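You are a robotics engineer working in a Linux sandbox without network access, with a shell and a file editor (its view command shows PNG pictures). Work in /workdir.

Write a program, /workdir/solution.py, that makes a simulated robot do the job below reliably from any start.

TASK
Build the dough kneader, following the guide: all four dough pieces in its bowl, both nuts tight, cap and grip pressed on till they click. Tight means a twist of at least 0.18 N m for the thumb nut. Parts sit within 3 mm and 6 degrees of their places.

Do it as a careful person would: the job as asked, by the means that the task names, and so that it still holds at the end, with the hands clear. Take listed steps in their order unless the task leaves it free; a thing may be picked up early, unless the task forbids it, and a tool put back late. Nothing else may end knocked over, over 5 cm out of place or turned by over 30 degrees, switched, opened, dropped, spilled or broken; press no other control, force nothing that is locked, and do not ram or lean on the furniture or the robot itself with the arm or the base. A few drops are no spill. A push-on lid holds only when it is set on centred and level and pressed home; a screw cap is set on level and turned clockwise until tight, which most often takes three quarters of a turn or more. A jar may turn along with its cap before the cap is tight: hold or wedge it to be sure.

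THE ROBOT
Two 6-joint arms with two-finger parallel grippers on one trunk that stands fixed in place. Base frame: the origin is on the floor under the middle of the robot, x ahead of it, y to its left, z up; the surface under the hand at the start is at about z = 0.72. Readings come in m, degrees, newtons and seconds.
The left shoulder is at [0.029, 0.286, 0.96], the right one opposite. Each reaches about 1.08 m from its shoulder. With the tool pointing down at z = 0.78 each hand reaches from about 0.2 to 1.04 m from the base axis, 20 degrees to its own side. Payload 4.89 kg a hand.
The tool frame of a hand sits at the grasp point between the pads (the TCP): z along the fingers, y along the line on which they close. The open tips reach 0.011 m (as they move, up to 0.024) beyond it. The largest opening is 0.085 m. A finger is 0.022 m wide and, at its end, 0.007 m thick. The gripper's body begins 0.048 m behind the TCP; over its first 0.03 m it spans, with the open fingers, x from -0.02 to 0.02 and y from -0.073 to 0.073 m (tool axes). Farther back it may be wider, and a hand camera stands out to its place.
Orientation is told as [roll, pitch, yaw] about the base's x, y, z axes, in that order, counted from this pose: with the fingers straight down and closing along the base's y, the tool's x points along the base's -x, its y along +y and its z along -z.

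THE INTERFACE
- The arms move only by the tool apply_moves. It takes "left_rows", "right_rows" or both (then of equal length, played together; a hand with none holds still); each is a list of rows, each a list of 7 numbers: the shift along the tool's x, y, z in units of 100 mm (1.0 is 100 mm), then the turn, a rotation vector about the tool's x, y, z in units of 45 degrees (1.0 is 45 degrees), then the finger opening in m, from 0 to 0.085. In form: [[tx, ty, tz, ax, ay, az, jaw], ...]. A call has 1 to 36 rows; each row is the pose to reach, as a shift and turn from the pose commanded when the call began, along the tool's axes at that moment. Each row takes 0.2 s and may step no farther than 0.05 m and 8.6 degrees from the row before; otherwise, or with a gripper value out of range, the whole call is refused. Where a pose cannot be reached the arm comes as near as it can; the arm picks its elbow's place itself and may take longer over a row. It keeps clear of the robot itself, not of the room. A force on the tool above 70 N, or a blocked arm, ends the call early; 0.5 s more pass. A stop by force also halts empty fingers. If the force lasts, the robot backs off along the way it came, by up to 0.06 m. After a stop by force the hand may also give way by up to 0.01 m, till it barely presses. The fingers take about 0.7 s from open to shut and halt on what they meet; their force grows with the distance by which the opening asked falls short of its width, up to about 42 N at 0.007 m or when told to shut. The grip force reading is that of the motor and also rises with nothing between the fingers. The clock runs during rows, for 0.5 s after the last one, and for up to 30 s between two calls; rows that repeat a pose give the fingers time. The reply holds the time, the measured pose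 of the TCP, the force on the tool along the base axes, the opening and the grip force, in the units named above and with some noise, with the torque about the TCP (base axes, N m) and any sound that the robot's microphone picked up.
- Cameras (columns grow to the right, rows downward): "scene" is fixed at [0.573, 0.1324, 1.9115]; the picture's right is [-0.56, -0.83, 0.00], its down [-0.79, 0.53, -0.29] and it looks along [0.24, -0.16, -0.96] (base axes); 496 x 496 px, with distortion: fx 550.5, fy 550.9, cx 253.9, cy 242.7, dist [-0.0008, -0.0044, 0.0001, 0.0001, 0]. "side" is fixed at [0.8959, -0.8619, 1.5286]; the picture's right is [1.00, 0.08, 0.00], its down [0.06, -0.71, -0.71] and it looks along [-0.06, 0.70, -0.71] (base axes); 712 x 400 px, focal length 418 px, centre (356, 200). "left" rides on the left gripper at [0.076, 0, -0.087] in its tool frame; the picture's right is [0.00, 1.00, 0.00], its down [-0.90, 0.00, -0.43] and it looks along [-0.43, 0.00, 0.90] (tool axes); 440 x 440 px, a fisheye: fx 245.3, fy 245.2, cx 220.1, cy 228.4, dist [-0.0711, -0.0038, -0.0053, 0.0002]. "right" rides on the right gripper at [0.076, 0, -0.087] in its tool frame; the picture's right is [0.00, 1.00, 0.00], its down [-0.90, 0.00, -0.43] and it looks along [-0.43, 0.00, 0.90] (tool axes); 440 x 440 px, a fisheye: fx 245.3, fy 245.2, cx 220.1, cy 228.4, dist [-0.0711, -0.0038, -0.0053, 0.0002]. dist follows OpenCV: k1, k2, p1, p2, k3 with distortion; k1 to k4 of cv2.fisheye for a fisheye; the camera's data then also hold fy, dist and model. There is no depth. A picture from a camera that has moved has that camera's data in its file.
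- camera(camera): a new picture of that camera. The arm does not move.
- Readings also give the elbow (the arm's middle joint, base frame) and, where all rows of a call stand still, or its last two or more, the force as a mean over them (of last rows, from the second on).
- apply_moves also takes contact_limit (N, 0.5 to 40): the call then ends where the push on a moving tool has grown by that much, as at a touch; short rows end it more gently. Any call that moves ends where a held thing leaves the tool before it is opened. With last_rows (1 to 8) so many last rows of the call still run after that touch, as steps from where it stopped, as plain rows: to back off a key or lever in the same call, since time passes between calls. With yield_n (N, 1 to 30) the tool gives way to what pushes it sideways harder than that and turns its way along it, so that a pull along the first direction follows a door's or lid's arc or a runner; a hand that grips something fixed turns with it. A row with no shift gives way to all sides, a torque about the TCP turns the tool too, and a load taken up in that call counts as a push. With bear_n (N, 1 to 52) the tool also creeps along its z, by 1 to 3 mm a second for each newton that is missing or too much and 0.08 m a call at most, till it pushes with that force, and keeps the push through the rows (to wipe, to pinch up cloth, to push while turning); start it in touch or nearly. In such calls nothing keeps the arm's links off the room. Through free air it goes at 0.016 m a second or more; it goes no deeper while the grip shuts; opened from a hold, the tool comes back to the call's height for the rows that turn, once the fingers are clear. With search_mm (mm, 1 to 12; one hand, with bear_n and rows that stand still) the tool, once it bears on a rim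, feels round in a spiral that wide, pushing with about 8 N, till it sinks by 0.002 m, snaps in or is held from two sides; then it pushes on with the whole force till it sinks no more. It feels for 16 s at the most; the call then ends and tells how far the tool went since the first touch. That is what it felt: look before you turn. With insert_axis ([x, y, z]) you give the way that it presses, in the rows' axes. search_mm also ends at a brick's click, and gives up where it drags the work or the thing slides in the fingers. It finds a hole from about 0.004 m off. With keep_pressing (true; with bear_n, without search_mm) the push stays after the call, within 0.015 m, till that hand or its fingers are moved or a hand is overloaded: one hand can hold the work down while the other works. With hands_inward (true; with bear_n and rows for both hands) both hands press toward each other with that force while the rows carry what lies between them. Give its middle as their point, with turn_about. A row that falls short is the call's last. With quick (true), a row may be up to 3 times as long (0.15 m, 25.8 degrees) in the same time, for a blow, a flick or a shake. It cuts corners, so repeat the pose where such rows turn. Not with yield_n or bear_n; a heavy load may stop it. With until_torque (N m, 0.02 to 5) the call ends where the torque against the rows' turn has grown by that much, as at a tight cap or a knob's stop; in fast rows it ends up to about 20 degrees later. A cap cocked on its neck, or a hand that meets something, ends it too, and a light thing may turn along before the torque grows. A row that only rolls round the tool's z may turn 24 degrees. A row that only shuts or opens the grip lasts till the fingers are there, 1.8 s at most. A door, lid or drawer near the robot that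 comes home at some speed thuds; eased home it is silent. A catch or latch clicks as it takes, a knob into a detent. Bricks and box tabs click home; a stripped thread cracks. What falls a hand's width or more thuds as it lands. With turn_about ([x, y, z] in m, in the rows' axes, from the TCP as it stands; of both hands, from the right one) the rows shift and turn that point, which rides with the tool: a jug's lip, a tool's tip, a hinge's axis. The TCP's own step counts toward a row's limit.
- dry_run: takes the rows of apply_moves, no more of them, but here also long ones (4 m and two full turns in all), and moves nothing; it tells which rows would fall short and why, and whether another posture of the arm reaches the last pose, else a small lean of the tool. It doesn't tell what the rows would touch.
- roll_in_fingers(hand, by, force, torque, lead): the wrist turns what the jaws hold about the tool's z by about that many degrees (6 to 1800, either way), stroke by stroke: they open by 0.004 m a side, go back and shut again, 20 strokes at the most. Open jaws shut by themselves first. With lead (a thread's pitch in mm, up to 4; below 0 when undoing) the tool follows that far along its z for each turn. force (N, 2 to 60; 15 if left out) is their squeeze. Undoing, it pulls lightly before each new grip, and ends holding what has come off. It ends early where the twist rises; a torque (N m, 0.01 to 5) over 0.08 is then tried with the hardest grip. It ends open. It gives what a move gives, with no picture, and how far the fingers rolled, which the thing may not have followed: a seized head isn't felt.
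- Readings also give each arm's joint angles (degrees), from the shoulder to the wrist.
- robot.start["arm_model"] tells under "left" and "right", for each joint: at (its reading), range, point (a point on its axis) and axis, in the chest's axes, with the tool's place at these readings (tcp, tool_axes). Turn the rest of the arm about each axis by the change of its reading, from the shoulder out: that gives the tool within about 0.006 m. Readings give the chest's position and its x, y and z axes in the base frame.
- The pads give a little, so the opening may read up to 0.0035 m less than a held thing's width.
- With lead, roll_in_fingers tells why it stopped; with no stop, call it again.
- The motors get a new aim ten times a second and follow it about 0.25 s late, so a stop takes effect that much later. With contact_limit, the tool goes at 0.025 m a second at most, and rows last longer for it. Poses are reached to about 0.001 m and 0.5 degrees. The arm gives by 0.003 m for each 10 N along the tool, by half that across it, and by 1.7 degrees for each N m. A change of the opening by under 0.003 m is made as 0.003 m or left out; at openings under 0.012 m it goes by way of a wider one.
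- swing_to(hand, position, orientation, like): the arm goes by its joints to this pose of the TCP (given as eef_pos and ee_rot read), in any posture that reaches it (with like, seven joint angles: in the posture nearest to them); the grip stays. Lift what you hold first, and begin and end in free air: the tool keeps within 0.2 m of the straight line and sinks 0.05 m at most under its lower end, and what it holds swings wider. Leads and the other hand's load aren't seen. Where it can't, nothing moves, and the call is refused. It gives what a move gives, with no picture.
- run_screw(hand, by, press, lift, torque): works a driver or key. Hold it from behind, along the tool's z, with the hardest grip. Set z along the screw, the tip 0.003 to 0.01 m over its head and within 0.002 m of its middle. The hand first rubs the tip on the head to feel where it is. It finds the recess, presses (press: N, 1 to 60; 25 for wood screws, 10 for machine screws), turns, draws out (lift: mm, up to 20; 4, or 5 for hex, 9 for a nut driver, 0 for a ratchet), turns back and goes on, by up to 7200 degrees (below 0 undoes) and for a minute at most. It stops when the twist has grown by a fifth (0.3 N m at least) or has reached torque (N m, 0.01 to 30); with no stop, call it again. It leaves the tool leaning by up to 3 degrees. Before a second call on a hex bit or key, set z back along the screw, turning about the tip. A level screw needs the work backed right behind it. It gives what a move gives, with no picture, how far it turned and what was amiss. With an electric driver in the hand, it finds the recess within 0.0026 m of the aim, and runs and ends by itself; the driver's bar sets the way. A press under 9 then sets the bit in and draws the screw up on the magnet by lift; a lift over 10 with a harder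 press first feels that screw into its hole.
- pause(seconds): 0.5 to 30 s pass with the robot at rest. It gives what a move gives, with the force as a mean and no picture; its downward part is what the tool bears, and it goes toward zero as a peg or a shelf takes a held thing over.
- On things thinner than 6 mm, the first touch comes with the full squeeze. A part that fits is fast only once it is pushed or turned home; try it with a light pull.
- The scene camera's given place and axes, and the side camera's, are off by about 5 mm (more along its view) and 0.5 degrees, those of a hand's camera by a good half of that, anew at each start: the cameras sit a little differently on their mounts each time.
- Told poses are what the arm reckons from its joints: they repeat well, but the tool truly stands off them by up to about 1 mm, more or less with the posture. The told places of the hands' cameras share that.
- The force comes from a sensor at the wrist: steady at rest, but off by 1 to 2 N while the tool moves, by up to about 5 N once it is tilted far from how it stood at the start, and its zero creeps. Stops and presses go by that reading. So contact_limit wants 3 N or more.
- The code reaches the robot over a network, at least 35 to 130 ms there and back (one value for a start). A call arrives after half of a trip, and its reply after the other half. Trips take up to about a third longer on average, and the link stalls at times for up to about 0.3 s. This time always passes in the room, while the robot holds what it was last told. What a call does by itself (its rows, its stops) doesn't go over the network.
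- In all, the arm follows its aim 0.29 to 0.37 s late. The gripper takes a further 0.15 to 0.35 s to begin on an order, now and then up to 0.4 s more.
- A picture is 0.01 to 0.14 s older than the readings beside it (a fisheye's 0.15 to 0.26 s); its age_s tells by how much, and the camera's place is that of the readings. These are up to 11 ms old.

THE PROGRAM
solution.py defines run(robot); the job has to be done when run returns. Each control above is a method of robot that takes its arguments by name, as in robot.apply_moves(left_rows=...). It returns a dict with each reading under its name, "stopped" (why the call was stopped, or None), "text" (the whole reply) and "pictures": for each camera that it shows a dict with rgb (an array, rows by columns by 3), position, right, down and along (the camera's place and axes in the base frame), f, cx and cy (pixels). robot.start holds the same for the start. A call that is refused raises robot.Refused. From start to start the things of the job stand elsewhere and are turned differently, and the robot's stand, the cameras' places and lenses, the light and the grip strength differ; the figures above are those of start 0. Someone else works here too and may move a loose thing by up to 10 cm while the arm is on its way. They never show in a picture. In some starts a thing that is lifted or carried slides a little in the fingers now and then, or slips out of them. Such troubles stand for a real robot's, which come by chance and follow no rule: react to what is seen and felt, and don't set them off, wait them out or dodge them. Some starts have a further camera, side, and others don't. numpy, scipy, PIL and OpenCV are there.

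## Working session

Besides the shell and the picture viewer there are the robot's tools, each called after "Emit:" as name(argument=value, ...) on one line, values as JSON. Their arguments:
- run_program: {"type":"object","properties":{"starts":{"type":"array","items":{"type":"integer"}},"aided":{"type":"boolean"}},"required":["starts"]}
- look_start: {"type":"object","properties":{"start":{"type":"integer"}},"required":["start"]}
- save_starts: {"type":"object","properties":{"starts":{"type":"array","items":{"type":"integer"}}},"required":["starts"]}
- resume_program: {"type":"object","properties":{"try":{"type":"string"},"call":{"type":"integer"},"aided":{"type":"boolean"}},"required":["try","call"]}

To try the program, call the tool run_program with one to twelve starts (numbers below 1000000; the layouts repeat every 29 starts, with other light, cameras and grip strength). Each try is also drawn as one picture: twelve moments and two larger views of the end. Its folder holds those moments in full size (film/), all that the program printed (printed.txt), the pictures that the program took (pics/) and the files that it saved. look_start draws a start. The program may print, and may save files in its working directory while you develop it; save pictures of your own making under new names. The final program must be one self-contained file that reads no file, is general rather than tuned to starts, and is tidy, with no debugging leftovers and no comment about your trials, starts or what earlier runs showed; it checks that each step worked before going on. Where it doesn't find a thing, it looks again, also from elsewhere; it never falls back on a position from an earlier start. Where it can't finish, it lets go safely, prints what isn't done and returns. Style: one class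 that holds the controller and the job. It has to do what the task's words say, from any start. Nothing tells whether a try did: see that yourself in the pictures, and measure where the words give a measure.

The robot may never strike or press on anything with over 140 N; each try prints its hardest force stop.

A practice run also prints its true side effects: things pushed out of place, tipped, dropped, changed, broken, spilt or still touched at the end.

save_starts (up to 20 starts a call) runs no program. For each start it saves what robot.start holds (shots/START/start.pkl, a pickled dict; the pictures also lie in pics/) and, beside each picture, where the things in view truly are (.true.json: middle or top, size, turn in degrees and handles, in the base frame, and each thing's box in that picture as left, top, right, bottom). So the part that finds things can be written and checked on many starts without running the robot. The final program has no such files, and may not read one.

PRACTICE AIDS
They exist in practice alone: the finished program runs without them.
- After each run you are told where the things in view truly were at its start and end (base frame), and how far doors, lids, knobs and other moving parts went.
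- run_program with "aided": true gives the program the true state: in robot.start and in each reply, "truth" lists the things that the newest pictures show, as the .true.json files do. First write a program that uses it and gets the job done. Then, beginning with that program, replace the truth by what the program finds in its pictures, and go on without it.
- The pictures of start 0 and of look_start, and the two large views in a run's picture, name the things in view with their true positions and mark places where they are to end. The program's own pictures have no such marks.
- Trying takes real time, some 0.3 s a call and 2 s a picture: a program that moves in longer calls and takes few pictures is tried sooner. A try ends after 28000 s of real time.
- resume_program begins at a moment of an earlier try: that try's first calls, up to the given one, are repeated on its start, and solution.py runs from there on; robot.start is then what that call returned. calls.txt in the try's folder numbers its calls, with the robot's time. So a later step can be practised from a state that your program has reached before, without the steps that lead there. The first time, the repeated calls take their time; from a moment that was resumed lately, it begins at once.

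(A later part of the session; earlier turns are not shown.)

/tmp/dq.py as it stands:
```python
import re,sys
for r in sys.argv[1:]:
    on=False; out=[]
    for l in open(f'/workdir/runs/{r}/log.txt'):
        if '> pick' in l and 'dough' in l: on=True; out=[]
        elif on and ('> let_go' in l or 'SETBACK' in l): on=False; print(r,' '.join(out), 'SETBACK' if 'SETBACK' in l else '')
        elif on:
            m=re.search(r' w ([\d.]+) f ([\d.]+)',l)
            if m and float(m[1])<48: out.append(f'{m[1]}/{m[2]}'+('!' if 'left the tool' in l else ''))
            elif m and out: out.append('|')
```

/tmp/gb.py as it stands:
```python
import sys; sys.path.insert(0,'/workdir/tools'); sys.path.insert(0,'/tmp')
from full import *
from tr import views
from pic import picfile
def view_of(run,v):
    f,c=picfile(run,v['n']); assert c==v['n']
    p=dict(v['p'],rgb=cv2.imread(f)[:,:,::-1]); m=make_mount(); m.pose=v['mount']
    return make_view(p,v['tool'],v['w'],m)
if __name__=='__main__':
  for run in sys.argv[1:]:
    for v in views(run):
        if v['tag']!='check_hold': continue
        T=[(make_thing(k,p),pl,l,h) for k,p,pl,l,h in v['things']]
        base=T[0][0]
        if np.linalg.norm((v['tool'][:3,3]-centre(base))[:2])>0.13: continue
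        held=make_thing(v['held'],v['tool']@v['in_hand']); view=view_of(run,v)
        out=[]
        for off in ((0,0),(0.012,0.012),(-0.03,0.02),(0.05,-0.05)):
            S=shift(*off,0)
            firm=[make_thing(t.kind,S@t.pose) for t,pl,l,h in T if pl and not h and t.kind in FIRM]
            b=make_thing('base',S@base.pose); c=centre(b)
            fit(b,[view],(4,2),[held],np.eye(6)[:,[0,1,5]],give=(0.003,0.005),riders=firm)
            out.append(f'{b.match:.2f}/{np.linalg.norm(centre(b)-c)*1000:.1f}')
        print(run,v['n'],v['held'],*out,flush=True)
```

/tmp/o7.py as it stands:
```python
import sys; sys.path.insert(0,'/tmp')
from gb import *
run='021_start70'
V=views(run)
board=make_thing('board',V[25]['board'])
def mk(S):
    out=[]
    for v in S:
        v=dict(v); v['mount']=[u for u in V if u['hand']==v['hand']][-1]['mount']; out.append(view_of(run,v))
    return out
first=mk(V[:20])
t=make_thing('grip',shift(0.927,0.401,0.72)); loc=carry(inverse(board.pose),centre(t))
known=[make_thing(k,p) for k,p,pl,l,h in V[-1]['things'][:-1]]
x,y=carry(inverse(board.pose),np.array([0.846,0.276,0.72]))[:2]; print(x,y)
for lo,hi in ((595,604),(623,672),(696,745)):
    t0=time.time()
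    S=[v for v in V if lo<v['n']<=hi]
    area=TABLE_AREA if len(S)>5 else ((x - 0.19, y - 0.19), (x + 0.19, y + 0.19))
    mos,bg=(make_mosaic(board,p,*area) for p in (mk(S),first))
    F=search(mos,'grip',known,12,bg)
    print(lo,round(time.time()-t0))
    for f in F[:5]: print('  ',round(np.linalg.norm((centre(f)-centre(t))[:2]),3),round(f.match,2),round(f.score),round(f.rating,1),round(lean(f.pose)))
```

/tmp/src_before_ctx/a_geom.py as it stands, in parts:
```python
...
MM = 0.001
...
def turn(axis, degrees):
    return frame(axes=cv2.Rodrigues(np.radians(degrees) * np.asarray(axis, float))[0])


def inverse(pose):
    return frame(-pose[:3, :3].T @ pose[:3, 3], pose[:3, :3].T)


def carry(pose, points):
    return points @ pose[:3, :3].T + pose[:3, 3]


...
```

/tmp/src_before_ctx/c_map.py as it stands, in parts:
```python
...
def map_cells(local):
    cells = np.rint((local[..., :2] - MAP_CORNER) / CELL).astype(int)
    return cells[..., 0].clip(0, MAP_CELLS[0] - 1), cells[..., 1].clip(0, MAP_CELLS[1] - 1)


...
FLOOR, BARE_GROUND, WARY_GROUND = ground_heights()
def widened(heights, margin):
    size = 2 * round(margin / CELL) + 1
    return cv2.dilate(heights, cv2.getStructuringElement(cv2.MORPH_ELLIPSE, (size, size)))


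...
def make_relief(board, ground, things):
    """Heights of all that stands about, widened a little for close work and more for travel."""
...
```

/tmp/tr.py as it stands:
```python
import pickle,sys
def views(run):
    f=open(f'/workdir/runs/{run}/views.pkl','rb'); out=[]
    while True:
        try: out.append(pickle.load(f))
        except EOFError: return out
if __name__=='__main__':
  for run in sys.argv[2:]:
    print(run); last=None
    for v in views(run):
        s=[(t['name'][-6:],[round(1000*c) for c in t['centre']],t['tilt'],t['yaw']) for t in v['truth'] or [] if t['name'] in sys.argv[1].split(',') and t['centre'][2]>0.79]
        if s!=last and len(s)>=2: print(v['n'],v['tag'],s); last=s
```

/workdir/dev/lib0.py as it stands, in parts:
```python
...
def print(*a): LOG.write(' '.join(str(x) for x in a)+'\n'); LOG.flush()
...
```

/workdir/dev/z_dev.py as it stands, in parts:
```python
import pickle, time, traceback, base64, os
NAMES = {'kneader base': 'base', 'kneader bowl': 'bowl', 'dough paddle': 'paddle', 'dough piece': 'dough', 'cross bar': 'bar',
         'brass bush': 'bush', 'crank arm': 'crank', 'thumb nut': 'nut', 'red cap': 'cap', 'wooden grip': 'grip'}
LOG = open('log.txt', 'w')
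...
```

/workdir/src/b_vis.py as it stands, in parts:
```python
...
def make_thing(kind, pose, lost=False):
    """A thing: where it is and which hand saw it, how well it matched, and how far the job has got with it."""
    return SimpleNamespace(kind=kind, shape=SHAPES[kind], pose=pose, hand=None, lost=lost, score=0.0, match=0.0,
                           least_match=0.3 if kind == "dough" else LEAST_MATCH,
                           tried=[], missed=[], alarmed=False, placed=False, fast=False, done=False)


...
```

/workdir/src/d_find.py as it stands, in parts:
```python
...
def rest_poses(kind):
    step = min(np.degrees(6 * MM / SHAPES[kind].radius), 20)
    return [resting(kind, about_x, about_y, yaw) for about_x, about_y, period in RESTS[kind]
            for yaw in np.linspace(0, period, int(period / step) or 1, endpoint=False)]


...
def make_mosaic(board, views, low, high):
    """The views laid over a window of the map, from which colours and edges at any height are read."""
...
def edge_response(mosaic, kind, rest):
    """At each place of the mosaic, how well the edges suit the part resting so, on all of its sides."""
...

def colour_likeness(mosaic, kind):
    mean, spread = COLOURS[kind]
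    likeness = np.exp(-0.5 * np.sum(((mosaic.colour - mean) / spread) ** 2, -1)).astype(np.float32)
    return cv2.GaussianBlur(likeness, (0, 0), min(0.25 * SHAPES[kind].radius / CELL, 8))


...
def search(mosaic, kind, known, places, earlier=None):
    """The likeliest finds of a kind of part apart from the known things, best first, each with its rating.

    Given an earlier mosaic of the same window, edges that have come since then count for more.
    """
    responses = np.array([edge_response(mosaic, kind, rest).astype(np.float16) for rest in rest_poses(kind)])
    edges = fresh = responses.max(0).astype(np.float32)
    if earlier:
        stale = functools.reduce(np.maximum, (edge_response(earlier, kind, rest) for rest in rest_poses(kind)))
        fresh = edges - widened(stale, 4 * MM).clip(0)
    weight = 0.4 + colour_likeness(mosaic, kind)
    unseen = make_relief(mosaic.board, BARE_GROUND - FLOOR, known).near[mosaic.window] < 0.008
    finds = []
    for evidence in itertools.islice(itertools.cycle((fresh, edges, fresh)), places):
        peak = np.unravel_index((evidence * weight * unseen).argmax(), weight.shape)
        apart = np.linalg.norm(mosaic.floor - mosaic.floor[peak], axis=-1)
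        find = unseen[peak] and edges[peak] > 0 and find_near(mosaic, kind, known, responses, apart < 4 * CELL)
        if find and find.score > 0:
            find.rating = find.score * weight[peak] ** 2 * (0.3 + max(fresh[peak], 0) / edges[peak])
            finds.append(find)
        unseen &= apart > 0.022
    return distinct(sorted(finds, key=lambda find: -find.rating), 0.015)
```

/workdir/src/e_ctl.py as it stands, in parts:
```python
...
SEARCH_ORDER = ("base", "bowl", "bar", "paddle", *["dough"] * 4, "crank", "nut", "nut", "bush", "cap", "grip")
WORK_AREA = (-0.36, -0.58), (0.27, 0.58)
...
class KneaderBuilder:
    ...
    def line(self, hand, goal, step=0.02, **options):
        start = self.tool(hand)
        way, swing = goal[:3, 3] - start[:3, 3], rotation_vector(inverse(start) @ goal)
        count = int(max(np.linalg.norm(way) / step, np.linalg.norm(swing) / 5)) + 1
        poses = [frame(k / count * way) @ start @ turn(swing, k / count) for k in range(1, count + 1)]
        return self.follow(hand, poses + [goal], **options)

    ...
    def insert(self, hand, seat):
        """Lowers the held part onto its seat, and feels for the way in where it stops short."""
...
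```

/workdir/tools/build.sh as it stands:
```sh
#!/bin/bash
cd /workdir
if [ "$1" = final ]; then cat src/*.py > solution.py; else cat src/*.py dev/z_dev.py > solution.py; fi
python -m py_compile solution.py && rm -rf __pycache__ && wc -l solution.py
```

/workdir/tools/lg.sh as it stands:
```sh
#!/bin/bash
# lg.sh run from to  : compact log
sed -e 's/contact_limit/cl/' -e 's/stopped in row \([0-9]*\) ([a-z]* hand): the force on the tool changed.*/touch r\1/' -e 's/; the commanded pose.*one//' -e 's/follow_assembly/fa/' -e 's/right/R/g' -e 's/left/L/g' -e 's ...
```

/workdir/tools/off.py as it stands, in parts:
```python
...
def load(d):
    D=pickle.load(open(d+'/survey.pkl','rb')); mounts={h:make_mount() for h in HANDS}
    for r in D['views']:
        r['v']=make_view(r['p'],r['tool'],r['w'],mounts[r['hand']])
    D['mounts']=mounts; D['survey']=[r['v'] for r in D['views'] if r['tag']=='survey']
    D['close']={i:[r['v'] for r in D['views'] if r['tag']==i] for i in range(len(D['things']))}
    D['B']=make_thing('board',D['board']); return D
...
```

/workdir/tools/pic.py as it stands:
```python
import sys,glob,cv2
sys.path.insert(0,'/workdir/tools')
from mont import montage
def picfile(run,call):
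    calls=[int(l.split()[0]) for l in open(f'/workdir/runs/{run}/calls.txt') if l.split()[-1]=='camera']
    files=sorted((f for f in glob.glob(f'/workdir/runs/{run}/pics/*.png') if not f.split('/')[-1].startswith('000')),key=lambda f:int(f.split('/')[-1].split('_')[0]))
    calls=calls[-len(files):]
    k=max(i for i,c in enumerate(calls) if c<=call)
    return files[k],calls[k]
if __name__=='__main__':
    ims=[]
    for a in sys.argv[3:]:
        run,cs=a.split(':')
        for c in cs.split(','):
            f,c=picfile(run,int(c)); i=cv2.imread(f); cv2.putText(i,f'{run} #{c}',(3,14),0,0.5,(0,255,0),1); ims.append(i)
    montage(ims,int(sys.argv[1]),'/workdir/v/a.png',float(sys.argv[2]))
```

View /workdir/v/a.png

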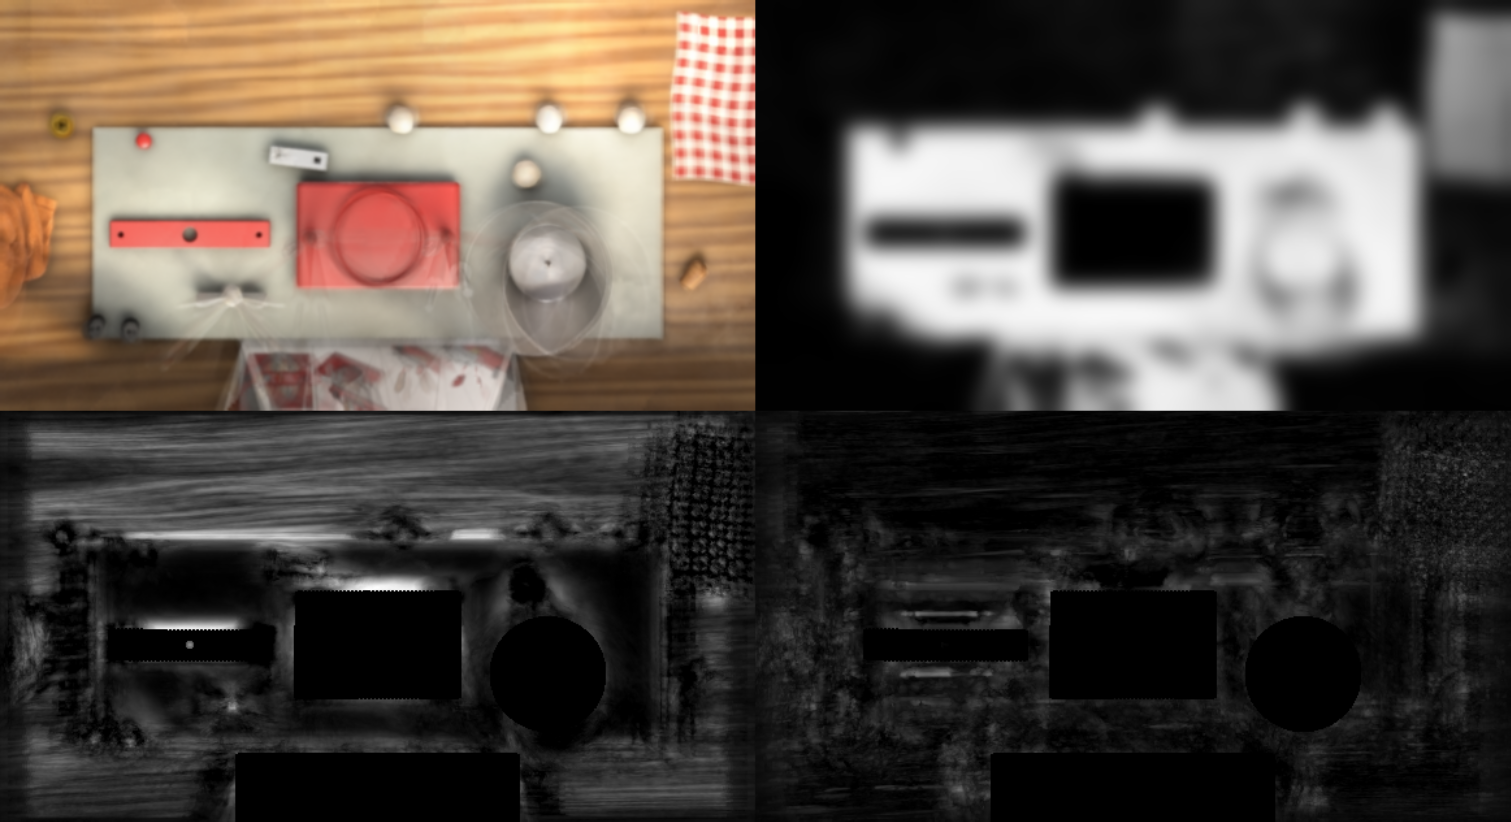

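```bash
cd /tmp/t && cat > /tmp/o10.py <<'E'
import sys; sys.path.insert(0,'/tmp')
from gb import *
NAMES = {'kneader base': 'base', 'kneader bowl': 'bowl', 'dough paddle': 'paddle', 'dough piece': 'dough', 'cross bar': 'bar',
         'brass bush': 'bush', 'crank arm': 'crank', 'thumb nut': 'nut', 'red cap': 'cap', 'wooden grip': 'grip'}
for run in sys.argv[1:]:
    V=views(run); t0=time.time()
    n=next(i for i,v in enumerate(V) if not all(t[3] for t in v['things']))
    vs=[]
    for v in V[:n]:
        v=dict(v); v['mount']=([u for u in V[n:] if u['hand']==v['hand']] or [v])[0]['mount']; vs.append(view_of(run,v))
    T=[(NAMES[t['name']],np.array(t['centre'])) for v in V[:n] for t in v['truth'] or [] if t['name'] in NAMES]
    board=make_thing('board',V[n]['board']); mos=make_mosaic(board,vs,*WORK_AREA)
    things=[make_thing(k,p) for k,p,*_ in V[n]['things']]
    out={}
    for kind in dict.fromkeys(SEARCH_ORDER):
        known=things[:SEARCH_ORDER.index(kind)]
        R=functools.reduce(np.maximum,(edge_response(mos,kind,r) for r in rest_poses(kind)))
        unseen = make_relief(board, BARE_GROUND - FLOOR, known).near[mos.window] < 0.008
        tr=[]
        for k,c in T:
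            if k==kind and all(np.linalg.norm(c-u)>0.02 for u in tr): tr.append(c)
        cells=[np.array(map_cells(carry(inverse(board.pose),c)))-[mos.window[0].start,mos.window[1].start] for c in tr]
        out[kind]=(R,colour_likeness(mos,kind),unseen,cells)
    pickle.dump(out,open(f'/tmp/t/m_{run}.pkl','wb'))
E
cat > /tmp/o11.py <<'E'
import pickle,glob,numpy as np,cv2
D={f[9:-4]:pickle.load(open(f,'rb')) for f in sorted(glob.glob('/tmp/t/m_*.pkl'))}
def ridge(R,n):
    ks=[]
    for a in np.arange(12)*np.pi/12:
        k=np.zeros((2*n+1,2*n+1),np.uint8); d=np.rint(n*np.array([np.cos(a),np.sin(a)])).astype(int); cv2.line(k,tuple(map(int,n-d)),tuple(map(int,n+d)),1); ks.append(k)
    return np.max([cv2.morphologyEx(R,cv2.MORPH_OPEN,k) for k in ks],0).clip(0)
F={'plain.25':lambda R,l:R*(.25+l),'plain.4':lambda R,l:R*(.4+l),'ridge10':lambda R,l:(R-ridge(R,10))*(.4+l),'ridge10*.7':lambda R,l:(R-.7*ridge(R,10))*(.4+l),'ridge6':lambda R,l:(R-ridge(R,6))*(.4+l),
   'blur':lambda R,l:(R-cv2.GaussianBlur(R,(0,0),4).clip(0))*(.4+l)}
for name,f in F.items():
    print(name)
    for kind in ('base','bowl','bar','paddle','dough','crank','nut','bush','cap','grip'):
        out=[]
        for run,d in D.items():
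            R,l,u,cells=d[kind]; S=f(R,l)*u; ii,jj=np.indices(R.shape); t=[]
            for c in cells:
                dist=np.hypot(ii-c[0],jj-c[1]); t.append(S[dist<=4].max()); S[dist<11]=0
            t=min(t); top=S.max(); k=0
            while S.max()>t and k<30:
                p=np.unravel_index(S.argmax(),S.shape); S[np.hypot(ii-p[0],jj-p[1])<11]=0; k+=1
            out.append((k,round(float(top/t),2)))
        print('  ',kind,*sorted(out)[::-1][:4])
E
export OMP_NUM_THREADS=1
( timeout 400 python /tmp/o10.py 021_start60 021_start62 020_start38 020_start30 021_start64 020_start34 &
timeout 400 python /tmp/o10.py 021_start66 021_start68 021_start70 020_start43 020_start44 020_start53; wait); python /tmp/o11.py
```

```text
plain.25
   base (0, 0.64) (0, 0.43) (0, 0.43) (0, 0.4)
   bowl (0, 0.26) (0, 0.25) (0, 0.25) (0, 0.24)
   bar (0, 0.79) (0, 0.61) (0, 0.57) (0, 0.56)
   paddle (2, 1.03) (0, 0.92) (0, 0.87) (0, 0.84)
   dough (1, 1.02) (0, 0.86) (0, 0.62) (0, 0.57)
   crank (0, 1.0) (0, 0.77) (0, 0.75) (0, 0.73)
   nut (1, 1.24) (1, 1.21) (1, 1.15) (1, 1.1)
   bush (0, 0.79) (0, 0.59) (0, 0.42) (0, 0.33)
   cap (2, 1.31) (0, 0.91) (0, 0.78) (0, 0.76)
   grip (0, 0.86) (0, 0.73) (0, 0.71) (0, 0.69)
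plain.4
   base (0, 0.64) (0, 0.43) (0, 0.42) (0, 0.4)
   bowl (0, 0.26) (0, 0.25) (0, 0.25) (0, 0.24)
   bar (0, 0.8) (0, 0.59) (0, 0.55) (0, 0.55)
   paddle (7, 1.07) (0, 0.95) (0, 0.92) (0, 0.87)
   dough (0, 1.0) (0, 0.88) (0, 0.63) (0, 0.59)
   crank (0, 0.99) (0, 0.8) (0, 0.77) (0, 0.76)
   nut (3, 1.03) (1, 1.27) (1, 1.26) (1, 1.19)
   bush (0, 0.87) (0, 0.64) (0, 0.5) (0, 0.37)
   cap (3, 1.38) (0, 0.95) (0, 0.82) (0, 0.82)
   grip (0, 0.83) (0, 0.73) (0, 0.71) (0, 0.67)
ridge10
   base (0, 0.24) (0, 0.21) (0, 0.19) (0, 0.19)
   bowl (0, 0.19) (0, 0.18) (0, 0.18) (0, 0.18)
   bar (0, 0.62) (0, 0.47) (0, 0.42) (0, 0.41)
   paddle (0, 0.72) (0, 0.6) (0, 0.56) (0, 0.54)
   dough (0, 1.0) (0, 0.88) (0, 0.63) (0, 0.59)
   crank (0, 0.94) (0, 0.81) (0, 0.79) (0, 0.7)
   nut (1, 1.37) (1, 1.32) (1, 1.32) (1, 1.26)
   bush (0, 0.79) (0, 0.68) (0, 0.37) (0, 0.37)
   cap (3, 1.41) (0, 0.96) (0, 0.86) (0, 0.84)
   grip (0, 0.71) (0, 0.7) (0, 0.66) (0, 0.57)
ridge10*.7
   base (0, 0.43) (0, 0.27) (0, 0.26) (0, 0.23)
   bowl (0, 0.19) (0, 0.17) (0, 0.17) (0, 0.17)
   bar (0, 0.7) (0, 0.5) (0, 0.45) (0, 0.44)
   paddle (0, 0.75) (0, 0.65) (0, 0.58) (0, 0.55)
   dough (0, 1.0) (0, 0.88) (0, 0.63) (0, 0.59)
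   crank (0, 0.94) (0, 0.73) (0, 0.69) (0, 0.62)
   nut (1, 1.33) (1, 1.3) (1, 1.26) (1, 1.23)
   bush (0, 0.72) (0, 0.62) (0, 0.39) (0, 0.37)
   cap (3, 1.4) (0, 0.95) (0, 0.85) (0, 0.83)
   grip (0, 0.72) (0, 0.71) (0, 0.68) (0, 0.58)
ridge6
   base (0, 0.3) (0, 0.29) (0, 0.25) (0, 0.24)
   bowl (0, 0.22) (0, 0.21) (0, 0.21) (0, 0.19)
   bar (0, 0.66) (0, 0.42) (0, 0.42) (0, 0.4)
   paddle (0, 0.76) (0, 0.71) (0, 0.63) (0, 0.57)
   dough (2, 1.22) (1, 1.06) (0, 0.76) (0, 0.7)
   crank (0, 0.96) (0, 0.83) (0, 0.78) (0, 0.78)
   nut (1, 1.51) (1, 1.39) (1, 1.36) (1, 1.32)
   bush (0, 0.82) (0, 0.62) (0, 0.36) (0, 0.32)
   cap (3, 1.38) (1, 1.01) (0, 0.97) (0, 0.84)
   grip (0, 0.79) (0, 0.76) (0, 0.76) (0, 0.74)
blur
   base (0, 0.47) (0, 0.45) (0, 0.3) (0, 0.28)
   bowl (0, 0.26) (0, 0.25) (0, 0.25) (0, 0.24)
   bar (0, 0.81) (0, 0.51) (0, 0.47) (0, 0.41)
   paddle (0, 0.76) (0, 0.76) (0, 0.71) (0, 0.7)
   dough (2, 1.38) (1, 1.18) (0, 0.8) (0, 0.76)
   crank (1, 1.12) (0, 0.79) (0, 0.71) (0, 0.71)
   nut (1, 1.55) (1, 1.38) (1, 1.36) (1, 1.29)
   bush (0, 0.71) (0, 0.68) (0, 0.35) (0, 0.3)
   cap (3, 1.53) (0, 1.0) (0, 0.9) (0, 0.87)
   grip (0, 0.79) (0, 0.75) (0, 0.69) (0, 0.67)
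```

```bash
cd /workdir && python - <<'E'
def sub(path, old, new):
    s=open(path).read(); assert s.count(old)==1, (path, old[:50], s.count(old)); open(path,'w').write(s.replace(old,new))
F='src/d_find.py'
sub(F,'''def colour_likeness(mosaic, kind):''','''def without_ridges(response):
    """What stands out of a response on all sides, unlike the ridge that any long straight edge gives."""
    ends = np.rint([10 * turn(Z, yaw)[:2, 0] for yaw in range(0, 180, 15)]).astype(int)
    lines = [cv2.line(np.zeros((21, 21), np.uint8), (10 - end).tolist(), (10 + end).tolist(), 1) for end in ends]
    return response - np.max([cv2.morphologyEx(response, cv2.MORPH_OPEN, line) for line in lines], 0).clip(0)


def colour_likeness(mosaic, kind):''')
sub(F,"edges = fresh = responses.max(0).astype(np.float32)","edges = fresh = without_ridges(responses.max(0).astype(np.float32))")
sub(F,"fresh = edges - widened(stale, 4 * MM).clip(0)","fresh = edges - widened(without_ridges(stale), 4 * MM).clip(0)")
E
export OMP_NUM_THREADS=1; cd /tmp/t
( python /tmp/o7.py > a.txt 2>&1 &
timeout 560 python /tmp/o8.py 020_start38 021_start60 > b.txt 2>&1; wait); cat a.txt b.txt; cd /workdir; tools/build.sh
```

```text
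0.07321203612032479 0.4270019818576115
595 5
   0.193 0.33 42 53.3 87
   0.001 0.51 137 44.2 179
   0.102 0.32 36 33.0 82
   0.146 0.31 28 30.0 82
   0.26 0.35 43 15.8 88
623 9
   0.004 0.38 56 15.3 169
   0.456 0.33 20 4.4 76
   0.431 0.32 20 4.1 79
   0.448 0.35 19 3.2 76
   0.285 0.31 12 2.4 82
696 9
   0.001 0.44 45 18.4 178
   0.401 0.34 20 5.0 75
   0.456 0.33 18 4.0 78
   0.333 0.32 15 3.5 83
   0.361 0.28 14 3.5 80
020_start38 56 base:0 bowl:1 bar:1 paddle:1 dough:2 dough:3 dough:3 dough:1 crank:1 nut:1 nut:2 bush:2 cap:1 grip:1
021_start60 50 base:1 bowl:1 bar:1 paddle:1 dough:1 dough:2 dough:1 dough:1 crank:1 nut:1 nut:5 bush:1 cap:1 grip:1
2039 solution.py
```

Emit:
run_program(starts=[87,90,98,100,103,104], aided=true)

```text
start 87: the program ran to its end; ended at 1732 s after 635 calls; force stops 0; side effects: none; picture: runs/030_start87/film.png
truly, at the start (base frame, m): kneader base middle [0.747, -0.055, 0.796], turned -19.0 degrees; kneader bowl middle [0.969, 0.199, 0.769], turned -100.0 degrees; dough paddle middle [1.017, -0.275, 0.797], turned -90.0 degrees; dough piece middle [0.739, 0.224, 0.739], turned 81.0 degrees; dough piece middle [0.761, 0.337, 0.745], turned 176.0 degrees; dough piece middle [0.822, 0.196, 0.745], turned 50.0 degrees; dough piece middle [0.83, 0.124, 0.745], turned 120.0 degrees; cross bar middle [0.922, -0.34, 0.735], turned -90.0 degrees; brass bush middle [0.731, -0.483, 0.73], turned -12.0 degrees; crank arm middle [0.843, -0.263, 0.747], turned -120.0 degrees; thumb nut middle [1.061, -0.375, 0.738], turned 101.0 degrees; thumb nut middle [1.067, -0.484, 0.738], turned 68.0 degrees; red cap middle [0.817, -0.387, 0.736], turned -35.0 degrees; wooden grip middle [0.881, 0.38, 0.741], turned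 93.0 degrees
truly, at the end (base frame, m): kneader base middle [0.745, -0.056, 0.795], turned -19.0 degrees; kneader bowl middle [0.746, -0.055, 0.786], turned -164.0 degrees; dough paddle middle [0.745, -0.055, 0.818], turned -19.0 degrees; dough piece middle [0.738, -0.022, 0.766], turned 8.0 degrees; dough piece middle [0.711, -0.076, 0.765], turned -165.0 degrees; dough piece middle [0.778, -0.041, 0.768], turned 75.0 degrees; dough piece middle [0.76, -0.095, 0.767], turned 87.0 degrees; cross bar middle [0.742, -0.055, 0.846], turned -19.0 degrees; brass bush middle [0.742, -0.055, 0.852], turned 29.0 degrees; crank arm middle [0.77, -0.065, 0.882], turned -19.0 degrees; thumb nut middle [0.841, -0.091, 0.866], turned 104.0 degrees; thumb nut middle [0.642, -0.02, 0.856], turned 95.0 degrees; red cap middle [0.741, -0.055, 0.886], turned -1.0 degrees; wooden grip middle [0.798, -0.075, 0.901], turned 172.0 degrees; kitchen scale tare button middle [0.325, -0.639, 0.779], slid to -0.0 (shut 0.0, open 0.002); kitchen scale middle [0.38, -0.725, 0.769], turned 180.0 degrees
truly, parts that move: kitchen scale tare button slides from 0 (shut) to 2 (open) mm: -0 at the start, -0 to -0 on the way, -0 at the end
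The kneader is built.

start 90: the program ran to its end; ended at 1805 s after 644 calls; force stops 0; side effects: none; picture: runs/030_start90/film.png
truly, at the start (base frame, m): kneader base middle [0.822, -0.1, 0.798], turned -90.0 degrees; kneader bowl middle [0.882, 0.155, 0.769], turned -90.0 degrees; dough paddle middle [0.917, -0.325, 0.797], turned -90.0 degrees; dough piece middle [0.728, 0.242, 0.745], turned 50.0 degrees; dough piece middle [0.659, 0.319, 0.745], turned -37.0 degrees; dough piece middle [0.699, 0.142, 0.745], turned 27.0 degrees; dough piece middle [0.61, -0.044, 0.736], turned 161.0 degrees; cross bar middle [0.79, -0.457, 0.735], turned 102.0 degrees; brass bush middle [0.686, -0.515, 0.739], turned -157.0 degrees; crank arm middle [0.687, -0.227, 0.747], turned 125.0 degrees; thumb nut middle [0.984, -0.401, 0.738], turned -169.0 degrees; thumb nut middle [0.962, -0.536, 0.738], turned 15.0 degrees; red cap middle [0.604, -0.583, 0.727], turned -98.0 degrees; wooden grip middle [0.806, 0.305, 0.741], turned 91.0 degrees
truly, at the end (base frame, m): kneader base middle [0.822, -0.1, 0.798], turned -90.0 degrees; kneader bowl middle [0.821, -0.099, 0.789], turned -63.0 degrees; dough paddle middle [0.822, -0.102, 0.821], turned -90.0 degrees; dough piece middle [0.799, -0.125, 0.769], turned 92.0 degrees; dough piece middle [0.788, -0.075, 0.769], turned -98.0 degrees; dough piece middle [0.851, -0.129, 0.769], turned -53.0 degrees; dough piece middle [0.85, -0.071, 0.769], turned -178.0 degrees; cross bar middle [0.822, -0.101, 0.849], turned -90.0 degrees; brass bush middle [0.823, -0.103, 0.854], turned -143.0 degrees; crank arm middle [0.823, -0.134, 0.883], turned -90.0 degrees; thumb nut middle [0.822, -0.206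, 0.864], turned -168.0 degrees; thumb nut middle [0.822, 0.006, 0.864], turned 33.0 degrees; red cap middle [0.823, -0.104, 0.889], turned -7.0 degrees; wooden grip middle [0.823, -0.165, 0.9], turned 132.0 degrees; napkin middle [0.611, 0.489, 0.72], its own corners [[0.478, 0.625, 0.721], [0.474, 0.365, 0.721], [0.737, 0.358, 0.721], [0.741, 0.618, 0.722]], 100% lying open; kitchen scale tare button middle [0.225, -0.689, 0.779], slid to -0.0 (shut 0.0, open 0.002)
truly, parts that move: kitchen scale tare button slides from 0 (shut) to 2 (open) mm: -0 at the start, -0 to -0 on the way, -0 at the end
The kneader is built.

start 98: the program ran to its end; ended at 1634 s after 569 calls; force stops 0; side effects: none; picture: runs/030_start98/film.png
truly, at the start (base frame, m): kneader base middle [0.822, -0.05, 0.798], turned -90.0 degrees; kneader bowl middle [0.882, 0.205, 0.769], turned -90.0 degrees; dough paddle middle [0.917, -0.275, 0.797], turned -90.0 degrees; dough piece middle [0.675, 0.366, 0.745], turned 36.0 degrees; dough piece middle [0.596, 0.295, 0.735], turned 61.0 degrees; dough piece middle [0.668, 0.155, 0.745], turned -151.0 degrees; dough piece middle [0.699, -0.061, 0.745], turned 45.0 degrees; cross bar middle [0.822, -0.34, 0.735], turned -90.0 degrees; brass bush middle [0.735, -0.504, 0.734], turned -159.0 degrees; crank arm middle [0.658, -0.203, 0.747], turned -30.0 degrees; thumb nut middle [0.969, -0.393, 0.738], turned 80.0 degrees; thumb nut middle [0.917, -0.45, 0.738], turned -90.0 degrees; red cap middle [0.685, -0.413, 0.736], turned 103.0 degrees; wooden grip middle [0.765, 0.449, 0.732], turned 113.0 degrees; grey work board middle [0.822, -0.05, 0.724], turned -90.0 degrees
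truly, at the end (base frame, m): kneader base middle [0.819, -0.074, 0.798], turned -88.0 degrees; kneader bowl middle [0.818, -0.074, 0.789], turned -62.0 degrees; dough paddle middle [0.819, -0.075, 0.821], turned -87.0 degrees; dough piece middle [0.841, -0.048, 0.769], turned 90.0 degrees; dough piece middle [0.797, -0.1, 0.768], turned 101.0 degrees; dough piece middle [0.789, -0.047, 0.769], turned -176.0 degrees; dough piece middle [0.85, -0.1, 0.769], turned -7.0 degrees; cross bar middle [0.82, -0.074, 0.849], turned 92.0 degrees; brass bush middle [0.819, -0.075, 0.854], turned -52.0 degrees; crank arm middle [0.821, -0.106, 0.883], turned -87.0 degrees; thumb nut middle [0.815, 0.032, 0.864], turned 87.0 degrees; thumb nut middle [0.822, -0.18, 0.864], turned -75.0 degrees; red cap middle [0.819, -0.076, 0.889], turned 134.0 degrees; wooden grip middle [0.823, -0.137, 0.901], turned 29.0 degrees; napkin middle [0.612, 0.538, 0.72], its own corners [[0.478, 0.675, 0.721], [0.474, 0.415, 0.721], [0.737, 0.407, 0.721], [0.741, 0.667, 0.722]], 100% lying open; kitchen scale tare button middle [0.225, -0.639, 0.779], slid to -0.0 (shut 0.0, open 0.002)
truly, parts that move: kitchen scale tare button slides from 0 (shut) to 2 (open) mm: -0 at the start, -0 to -0 on the way, -0 at the end
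The kneader is built.

start 100: the program ran to its end; ended at 1922 s after 702 calls; force stops 0; side effects: none; picture: runs/030_start100/film.png
truly, at the start (base frame, m): kneader base middle [0.846, -0.068, 0.798], turned 1.0 degrees; kneader bowl middle [0.932, 0.155, 0.769], turned -90.0 degrees; dough paddle middle [0.967, -0.325, 0.797], turned -90.0 degrees; dough piece middle [0.801, 0.191, 0.745], turned 109.0 degrees; dough piece middle [0.677, 0.199, 0.736], turned -166.0 degrees; dough piece middle [0.781, 0.108, 0.745], turned -125.0 degrees; dough piece middle [0.713, 0.067, 0.745], turned -52.0 degrees; cross bar middle [0.872, -0.39, 0.735], turned -90.0 degrees; brass bush middle [0.726, -0.399, 0.739], turned -136.0 degrees; crank arm middle [0.74, -0.187, 0.747], turned 177.0 degrees; thumb nut middle [0.979, -0.506, 0.738], turned -77.0 degrees; thumb nut middle [1.014, -0.45, 0.738], turned -50.0 degrees; red cap middle [0.632, -0.468, 0.727], turned 86.0 degrees; wooden grip middle [0.956, 0.333, 0.741], turned 15.0 degrees
truly, at the end (base frame, m): kneader base middle [0.758, -0.071, 0.797], turned 2.0 degrees; kneader bowl middle [0.76, -0.071, 0.788], turned -120.0 degrees; dough paddle middle [0.759, -0.071, 0.82], turned 3.0 degrees; dough piece middle [0.79, -0.098, 0.768], turned 84.0 degrees; dough piece middle [0.781, -0.042, 0.768], turned -111.0 degrees; dough piece middle [0.728, -0.048, 0.767], turned -154.0 degrees; dough piece middle [0.73, -0.098, 0.767], turned 28.0 degrees; cross bar middle [0.758, -0.071, 0.848], turned 2.0 degrees; brass bush middle [0.759, -0.071, 0.853], turned -86.0 degrees; crank arm middle [0.789, -0.069, 0.882], turned 3.0 degrees; thumb nut middle [0.652, -0.076, 0.861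], turned -62.0 degrees; thumb nut middle [0.863, -0.067, 0.864], turned -25.0 degrees; red cap middle [0.759, -0.071, 0.887], turned 120.0 degrees; wooden grip middle [0.82, -0.068, 0.9], turned 103.0 degrees; kitchen scale tare button middle [0.275, -0.689, 0.779], slid to -0.0 (shut 0.0, open 0.002); napkin middle [0.662, 0.488, 0.72], its own corners [[0.528, 0.625, 0.721], [0.524, 0.364, 0.721], [0.787, 0.357, 0.721], [0.791, 0.617, 0.722]], 100% lying open
truly, parts that move: kitchen scale tare button slides from 0 (shut) to 2 (open) mm: -0 at the start, -0 to -0 on the way, -0 at the end
The kneader is built.

start 103: the program ran to its end; ended at 1659 s after 603 calls; force stops 0; side effects: none; picture: runs/030_start103/film.png
truly, at the start (base frame, m): kneader base middle [0.732, -0.066, 0.795], turned 0.0 degrees; kneader bowl middle [0.982, 0.205, 0.769], turned -90.0 degrees; dough paddle middle [1.017, -0.275, 0.797], turned -90.0 degrees; dough piece middle [0.85, 0.367, 0.745], turned 175.0 degrees; dough piece middle [0.832, 0.22, 0.745], turned -136.0 degrees; dough piece middle [0.745, 0.185, 0.74], turned 16.0 degrees; dough piece middle [0.899, 0.051, 0.745], turned -102.0 degrees; cross bar middle [0.922, -0.34, 0.735], turned -90.0 degrees; brass bush middle [0.702, -0.411, 0.73], turned -108.0 degrees; crank arm middle [0.78, -0.24, 0.747], turned 138.0 degrees; thumb nut middle [1.064, -0.346, 0.738], turned 71.0 degrees; thumb nut middle [1.037, -0.399, 0.738], turned -156.0 degrees; red cap middle [0.82, -0.401, 0.736], turned 80.0 degrees; wooden grip middle [0.975, 0.388, 0.741], turned 176.0 degrees
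truly, at the end (base frame, m): kneader base middle [0.734, -0.065, 0.795], turned 0.0 degrees; kneader bowl middle [0.734, -0.064, 0.786], turned -150.0 degrees; dough paddle middle [0.733, -0.065, 0.818], turned 0.0 degrees; dough piece middle [0.759, -0.035, 0.767], turned -167.0 degrees; dough piece middle [0.709, -0.089, 0.765], turned 122.0 degrees; dough piece middle [0.709, -0.042, 0.765], turned -45.0 degrees; dough piece middle [0.761, -0.09, 0.767], turned -116.0 degrees; cross bar middle [0.731, -0.064, 0.846], turned 0.0 degrees; brass bush middle [0.731, -0.065, 0.851], turned -4.0 degrees; crank arm middle [0.761, -0.065, 0.881], turned 0.0 degrees; thumb nut middle [0.625, -0.065, 0.855], turned 73.0 degrees; thumb nut middle [0.837, -0.065, 0.866], turned -155.0 degrees; red cap middle [0.73, -0.065, 0.886], turned 111.0 degrees; wooden grip middle [0.791, -0.066, 0.901], turned -47.0 degrees; kitchen scale tare button middle [0.325, -0.639, 0.779], slid to -0.0 (shut 0.0, open 0.002); kitchen scale middle [0.38, -0.725, 0.769], turned 180.0 degrees
truly, parts that move: kitchen scale tare button slides from 0 (shut) to 2 (open) mm: -0 at the start, -0 to -0 on the way, -0 at the end
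The kneader is built.

start 104: the program ran to its end; ended at 1816 s after 685 calls; force stops 0; side effects: none; picture: runs/030_start104/film.png
truly, at the start (base frame, m): kneader base middle [0.745, -0.061, 0.795], turned 3.0 degrees; kneader bowl middle [0.968, 0.239, 0.769], turned 81.0 degrees; dough paddle middle [1.017, -0.275, 0.797], turned -90.0 degrees; dough piece middle [0.795, 0.276, 0.745], turned 63.0 degrees; dough piece middle [0.709, 0.274, 0.736], turned -65.0 degrees; dough piece middle [0.822, 0.196, 0.745], turned 50.0 degrees; dough piece middle [0.83, 0.108, 0.745], turned -96.0 degrees; cross bar middle [0.922, -0.34, 0.735], turned -90.0 degrees; brass bush middle [0.758, -0.538, 0.73], turned -148.0 degrees; crank arm middle [0.745, -0.203, 0.745], turned 46.0 degrees; thumb nut middle [1.049, -0.462, 0.738], turned 161.0 degrees; thumb nut middle [1.066, -0.411, 0.738], turned 32.0 degrees; red cap middle [0.765, -0.449, 0.736], turned -82.0 degrees; wooden grip middle [0.773, 0.377, 0.741], turned -16.0 degrees
truly, at the end (base frame, m): kneader base middle [0.744, -0.062, 0.795], turned 2.0 degrees; kneader bowl middle [0.744, -0.061, 0.786], turned 23.0 degrees; dough paddle middle [0.743, -0.061, 0.818], turned 3.0 degrees; dough piece middle [0.766, -0.087, 0.767], turned 21.0 degrees; dough piece middle [0.712, -0.086, 0.765], turned 180.0 degrees; dough piece middle [0.713, -0.034, 0.765], turned -7.0 degrees; dough piece middle [0.769, -0.031, 0.768], turned -31.0 degrees; cross bar middle [0.741, -0.06, 0.846], turned 2.0 degrees; brass bush middle [0.741, -0.06, 0.852], turned 19.0 degrees; crank arm middle [0.771, -0.058, 0.882], turned 3.0 degrees; thumb nut middle [0.634, -0.066, 0.855], turned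 146.0 degrees; thumb nut middle [0.846, -0.057, 0.867], turned 29.0 degrees; red cap middle [0.741, -0.06, 0.886], turned -49.0 degrees; wooden grip middle [0.801, -0.057, 0.901], turned -2.0 degrees; kitchen scale tare button middle [0.325, -0.639, 0.779], slid to -0.0 (shut 0.0, open 0.002); kitchen scale middle [0.38, -0.725, 0.769], turned 180.0 degrees
truly, parts that move: kitchen scale tare button slides from 0 (shut) to 2 (open) mm: -0 at the start, -0 to -0 on the way, -0 at the end
The kneader is built.
```

```bash
cd /workdir; cat tools/sum.sh; tools/sum.sh 030_start87 030_start90 030_start98 030_start100 030_start103 030_start104 2>&1 | cut -c1-220 | head -90
```

```text
#!/bin/bash
for r in "$@"; do echo "-- $r"; /workdir/tools/lg.sh $r "" "" | grep -E "SETBACK|heard|Trace|Error|END|passed its limit|False [0-9]|in_place \w+ False" | sed -e 's/\[.*heard/ heard/' | grep -v "heard: snap" | cut -c1-130 | uniq -c | cut -c6- | head -14; done
-- 030_start87
 1   inspect R crank  False 0.49 at [623.3 -381.5 737.4] lean 179.5 yaw 165 | minus truth [-3.7 0.5 -0.6] tilt 0 yaw 167.0
 1   inspect L grip  False 0.35 at [819.0 496.3 719.8] lean 82.6 yaw -80 | minus truth [-56.0 115.3 -21.2] tilt 84 yaw 169.0
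 1 END call 635 t 1732 cpu 159 pics 182
-- 030_start90
 1    # 527 1531s L=20  heard: thud
 1   SETBACK the part slipped out of the fingers
 1   inspect R grip  False 0.57 at [524.5 -128.6 741.9] lean 0.1 yaw 45 | minus truth [-8.5 0.4 9.9] tilt 85 yaw 50.0
 1 END call 644 t 1805 cpu 154 pics 181
-- 030_start98
 1 END call 569 t 1634 cpu 160 pics 164
-- 030_start100
 2   SETBACK there is no way to take hold of the crank
 1   inspect L grip  False 0.41 at [962.9 352.6 730.6] lean 90.3 yaw -97 | minus truth [1.9 -4.4 -1.4] tilt 86 yaw 95.0
 1 END call 702 t 1922 cpu 190 pics 209
-- 030_start103
 1   inspect L grip  False 0.52 at [975.2 387.6 741.2] lean 83.3 yaw 85 | minus truth [7.2 -49.4 9.2] tilt 85 yaw -73.0
 1 END call 603 t 1659 cpu 146 pics 170
-- 030_start104
 1   inspect R crank  False 0.53 at [623.1 -320.6 735.0] lean 167.6 yaw 1 | minus truth [2.1 8.4 -3.0] tilt 0 yaw -5.0
 1   inspect R crank  False 0.56 at [623.4 -321.6 737.4] lean 179.7 yaw -5 | minus truth [0.4 1.4 -0.6] tilt 0 yaw 4.0
 1   inspect R crank  False 0.56 at [623.4 -322.3 737.9] lean 179.8 yaw -11 | minus truth [2.4 0.7 -0.1] tilt 0 yaw -17.0
 1   inspect L grip  False 0.34 at [780.1 374.6 742.1] lean 92.0 yaw 75 | minus truth [4.1 -8.4 1.1] tilt 85 yaw 63.0
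 1 END call 685 t 1816 cpu 178 pics 205
```

```bash
cd /workdir; python /tmp/dq.py 030_start87 030_start90 030_start98 030_start100 030_start103 030_start104 2>&1 | cut -c1-200 | head -50
```

```text
030_start87 37.6/0.8 | | | | 37.3/1.2 | | | 37.3/1.6 37.3/1.2 37.3/1.2 37.3/1.4 
030_start87 38.3/0.4! | | | | 37.3/1.4 | | | 37.3/1.1 37.3/1.6 37.3/1.9 37.3/1.4 
030_start87 37.6/0.9 | | | | 36.3/1.7 | | | 36.3/2.1 36.3/1.7 36.3/2.3 36.3/1.9 
030_start87 38.0/1.0 | | | 37.6/1.6 37.6/1.0 37.6/0.5 37.6/0.8 
030_start90 37.8/0.6 | | | 37.8/1.3 37.8/1.1 37.8/0.7 37.8/0.9 
030_start90 37.8/1.4 | | | 37.8/0.5 37.8/1.3 37.8/0.8 37.8/0.8 
030_start90 37.8/1.2 37.8/0.7 37.8/0.8 37.8/1.3 37.8/1.0 37.8/0.9 37.8/0.9 37.8/1.4 
030_start90 37.4/1.2 | | | | 36.7/1.8 | | | 36.7/1.9 36.7/1.8 36.7/1.1 36.7/1.5 
030_start90 37.8/1.1 37.8/0.8 37.8/0.8 37.8/1.0 | 36.7/0.5! 37.1/1.0 37.1/0.7 37.1/0.9 | 35.9/1.1! 35.9/0.8 35.9/0.9 35.9/0.8 | 34.7/2.1 34.7/2.5 34.7/1.9 34.7/2.3 34.7/1.5 34.7/1.7 34.7/1.9 34.7/1.0 
030_start98 37.6/0.5 | | | 37.6/0.8 37.6/0.8 37.6/1.0 37.6/0.9 
030_start98 38.0/0.9 | | | 38.0/1.7 38.0/1.1 38.0/1.2 38.0/1.2 
030_start98 37.6/0.6 | | | | 35.6/1.9 | | | 35.6/2.7 35.6/2.2 35.6/2.0 35.6/1.7 
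030_start98 38.0/1.5 38.0/1.3 38.0/1.7 38.0/1.1 38.0/1.1 38.0/0.7 38.0/0.6 38.0/1.2 
030_start100 38.0/1.0 | | | 38.0/1.3 38.0/1.2 38.0/1.1 38.0/1.0 
030_start100 38.0/0.9 | | | 38.0/1.0 38.0/0.9 38.0/1.1 38.0/0.7 
030_start100 37.6/0.7 | | | | 36.5/1.9 | | | 36.5/1.8 36.5/1.8 36.5/2.1 36.5/1.9 
030_start100 37.2/2.0 | | | 37.2/1.7 37.2/1.5 37.2/1.5 37.2/2.1 
030_start103 37.7/1.0 | | | | 36.5/2.3 | | | 36.5/2.1 36.5/1.1 36.5/2.1 36.5/2.0 
030_start103 37.7/1.0 | | | 37.7/0.5 37.7/0.8 37.7/1.2 37.7/1.0 
030_start103 37.9/1.4 | | | | 36.7/2.2 | | | 36.7/1.5 36.7/2.1 36.7/2.1 36.7/1.7 
030_start103 37.9/1.7 | | | 37.9/1.3 37.9/0.7 37.9/0.9 37.9/1.0 
030_start104 38.0/1.5 | | | 38.0/0.8 38.0/0.9 38.0/0.9 38.0/0.6 
030_start104 38.0/1.0 | | | 38.0/0.9 38.0/1.6 38.0/0.9 38.0/1.0 
030_start104 37.7/0.8 | | | 37.7/0.5 37.7/0.9 37.7/0.7 37.7/0.9 
030_start104 38.0/1.5 | | | 38.0/1.0 38.0/0.8 38.0/0.7 38.0/1.3 
```

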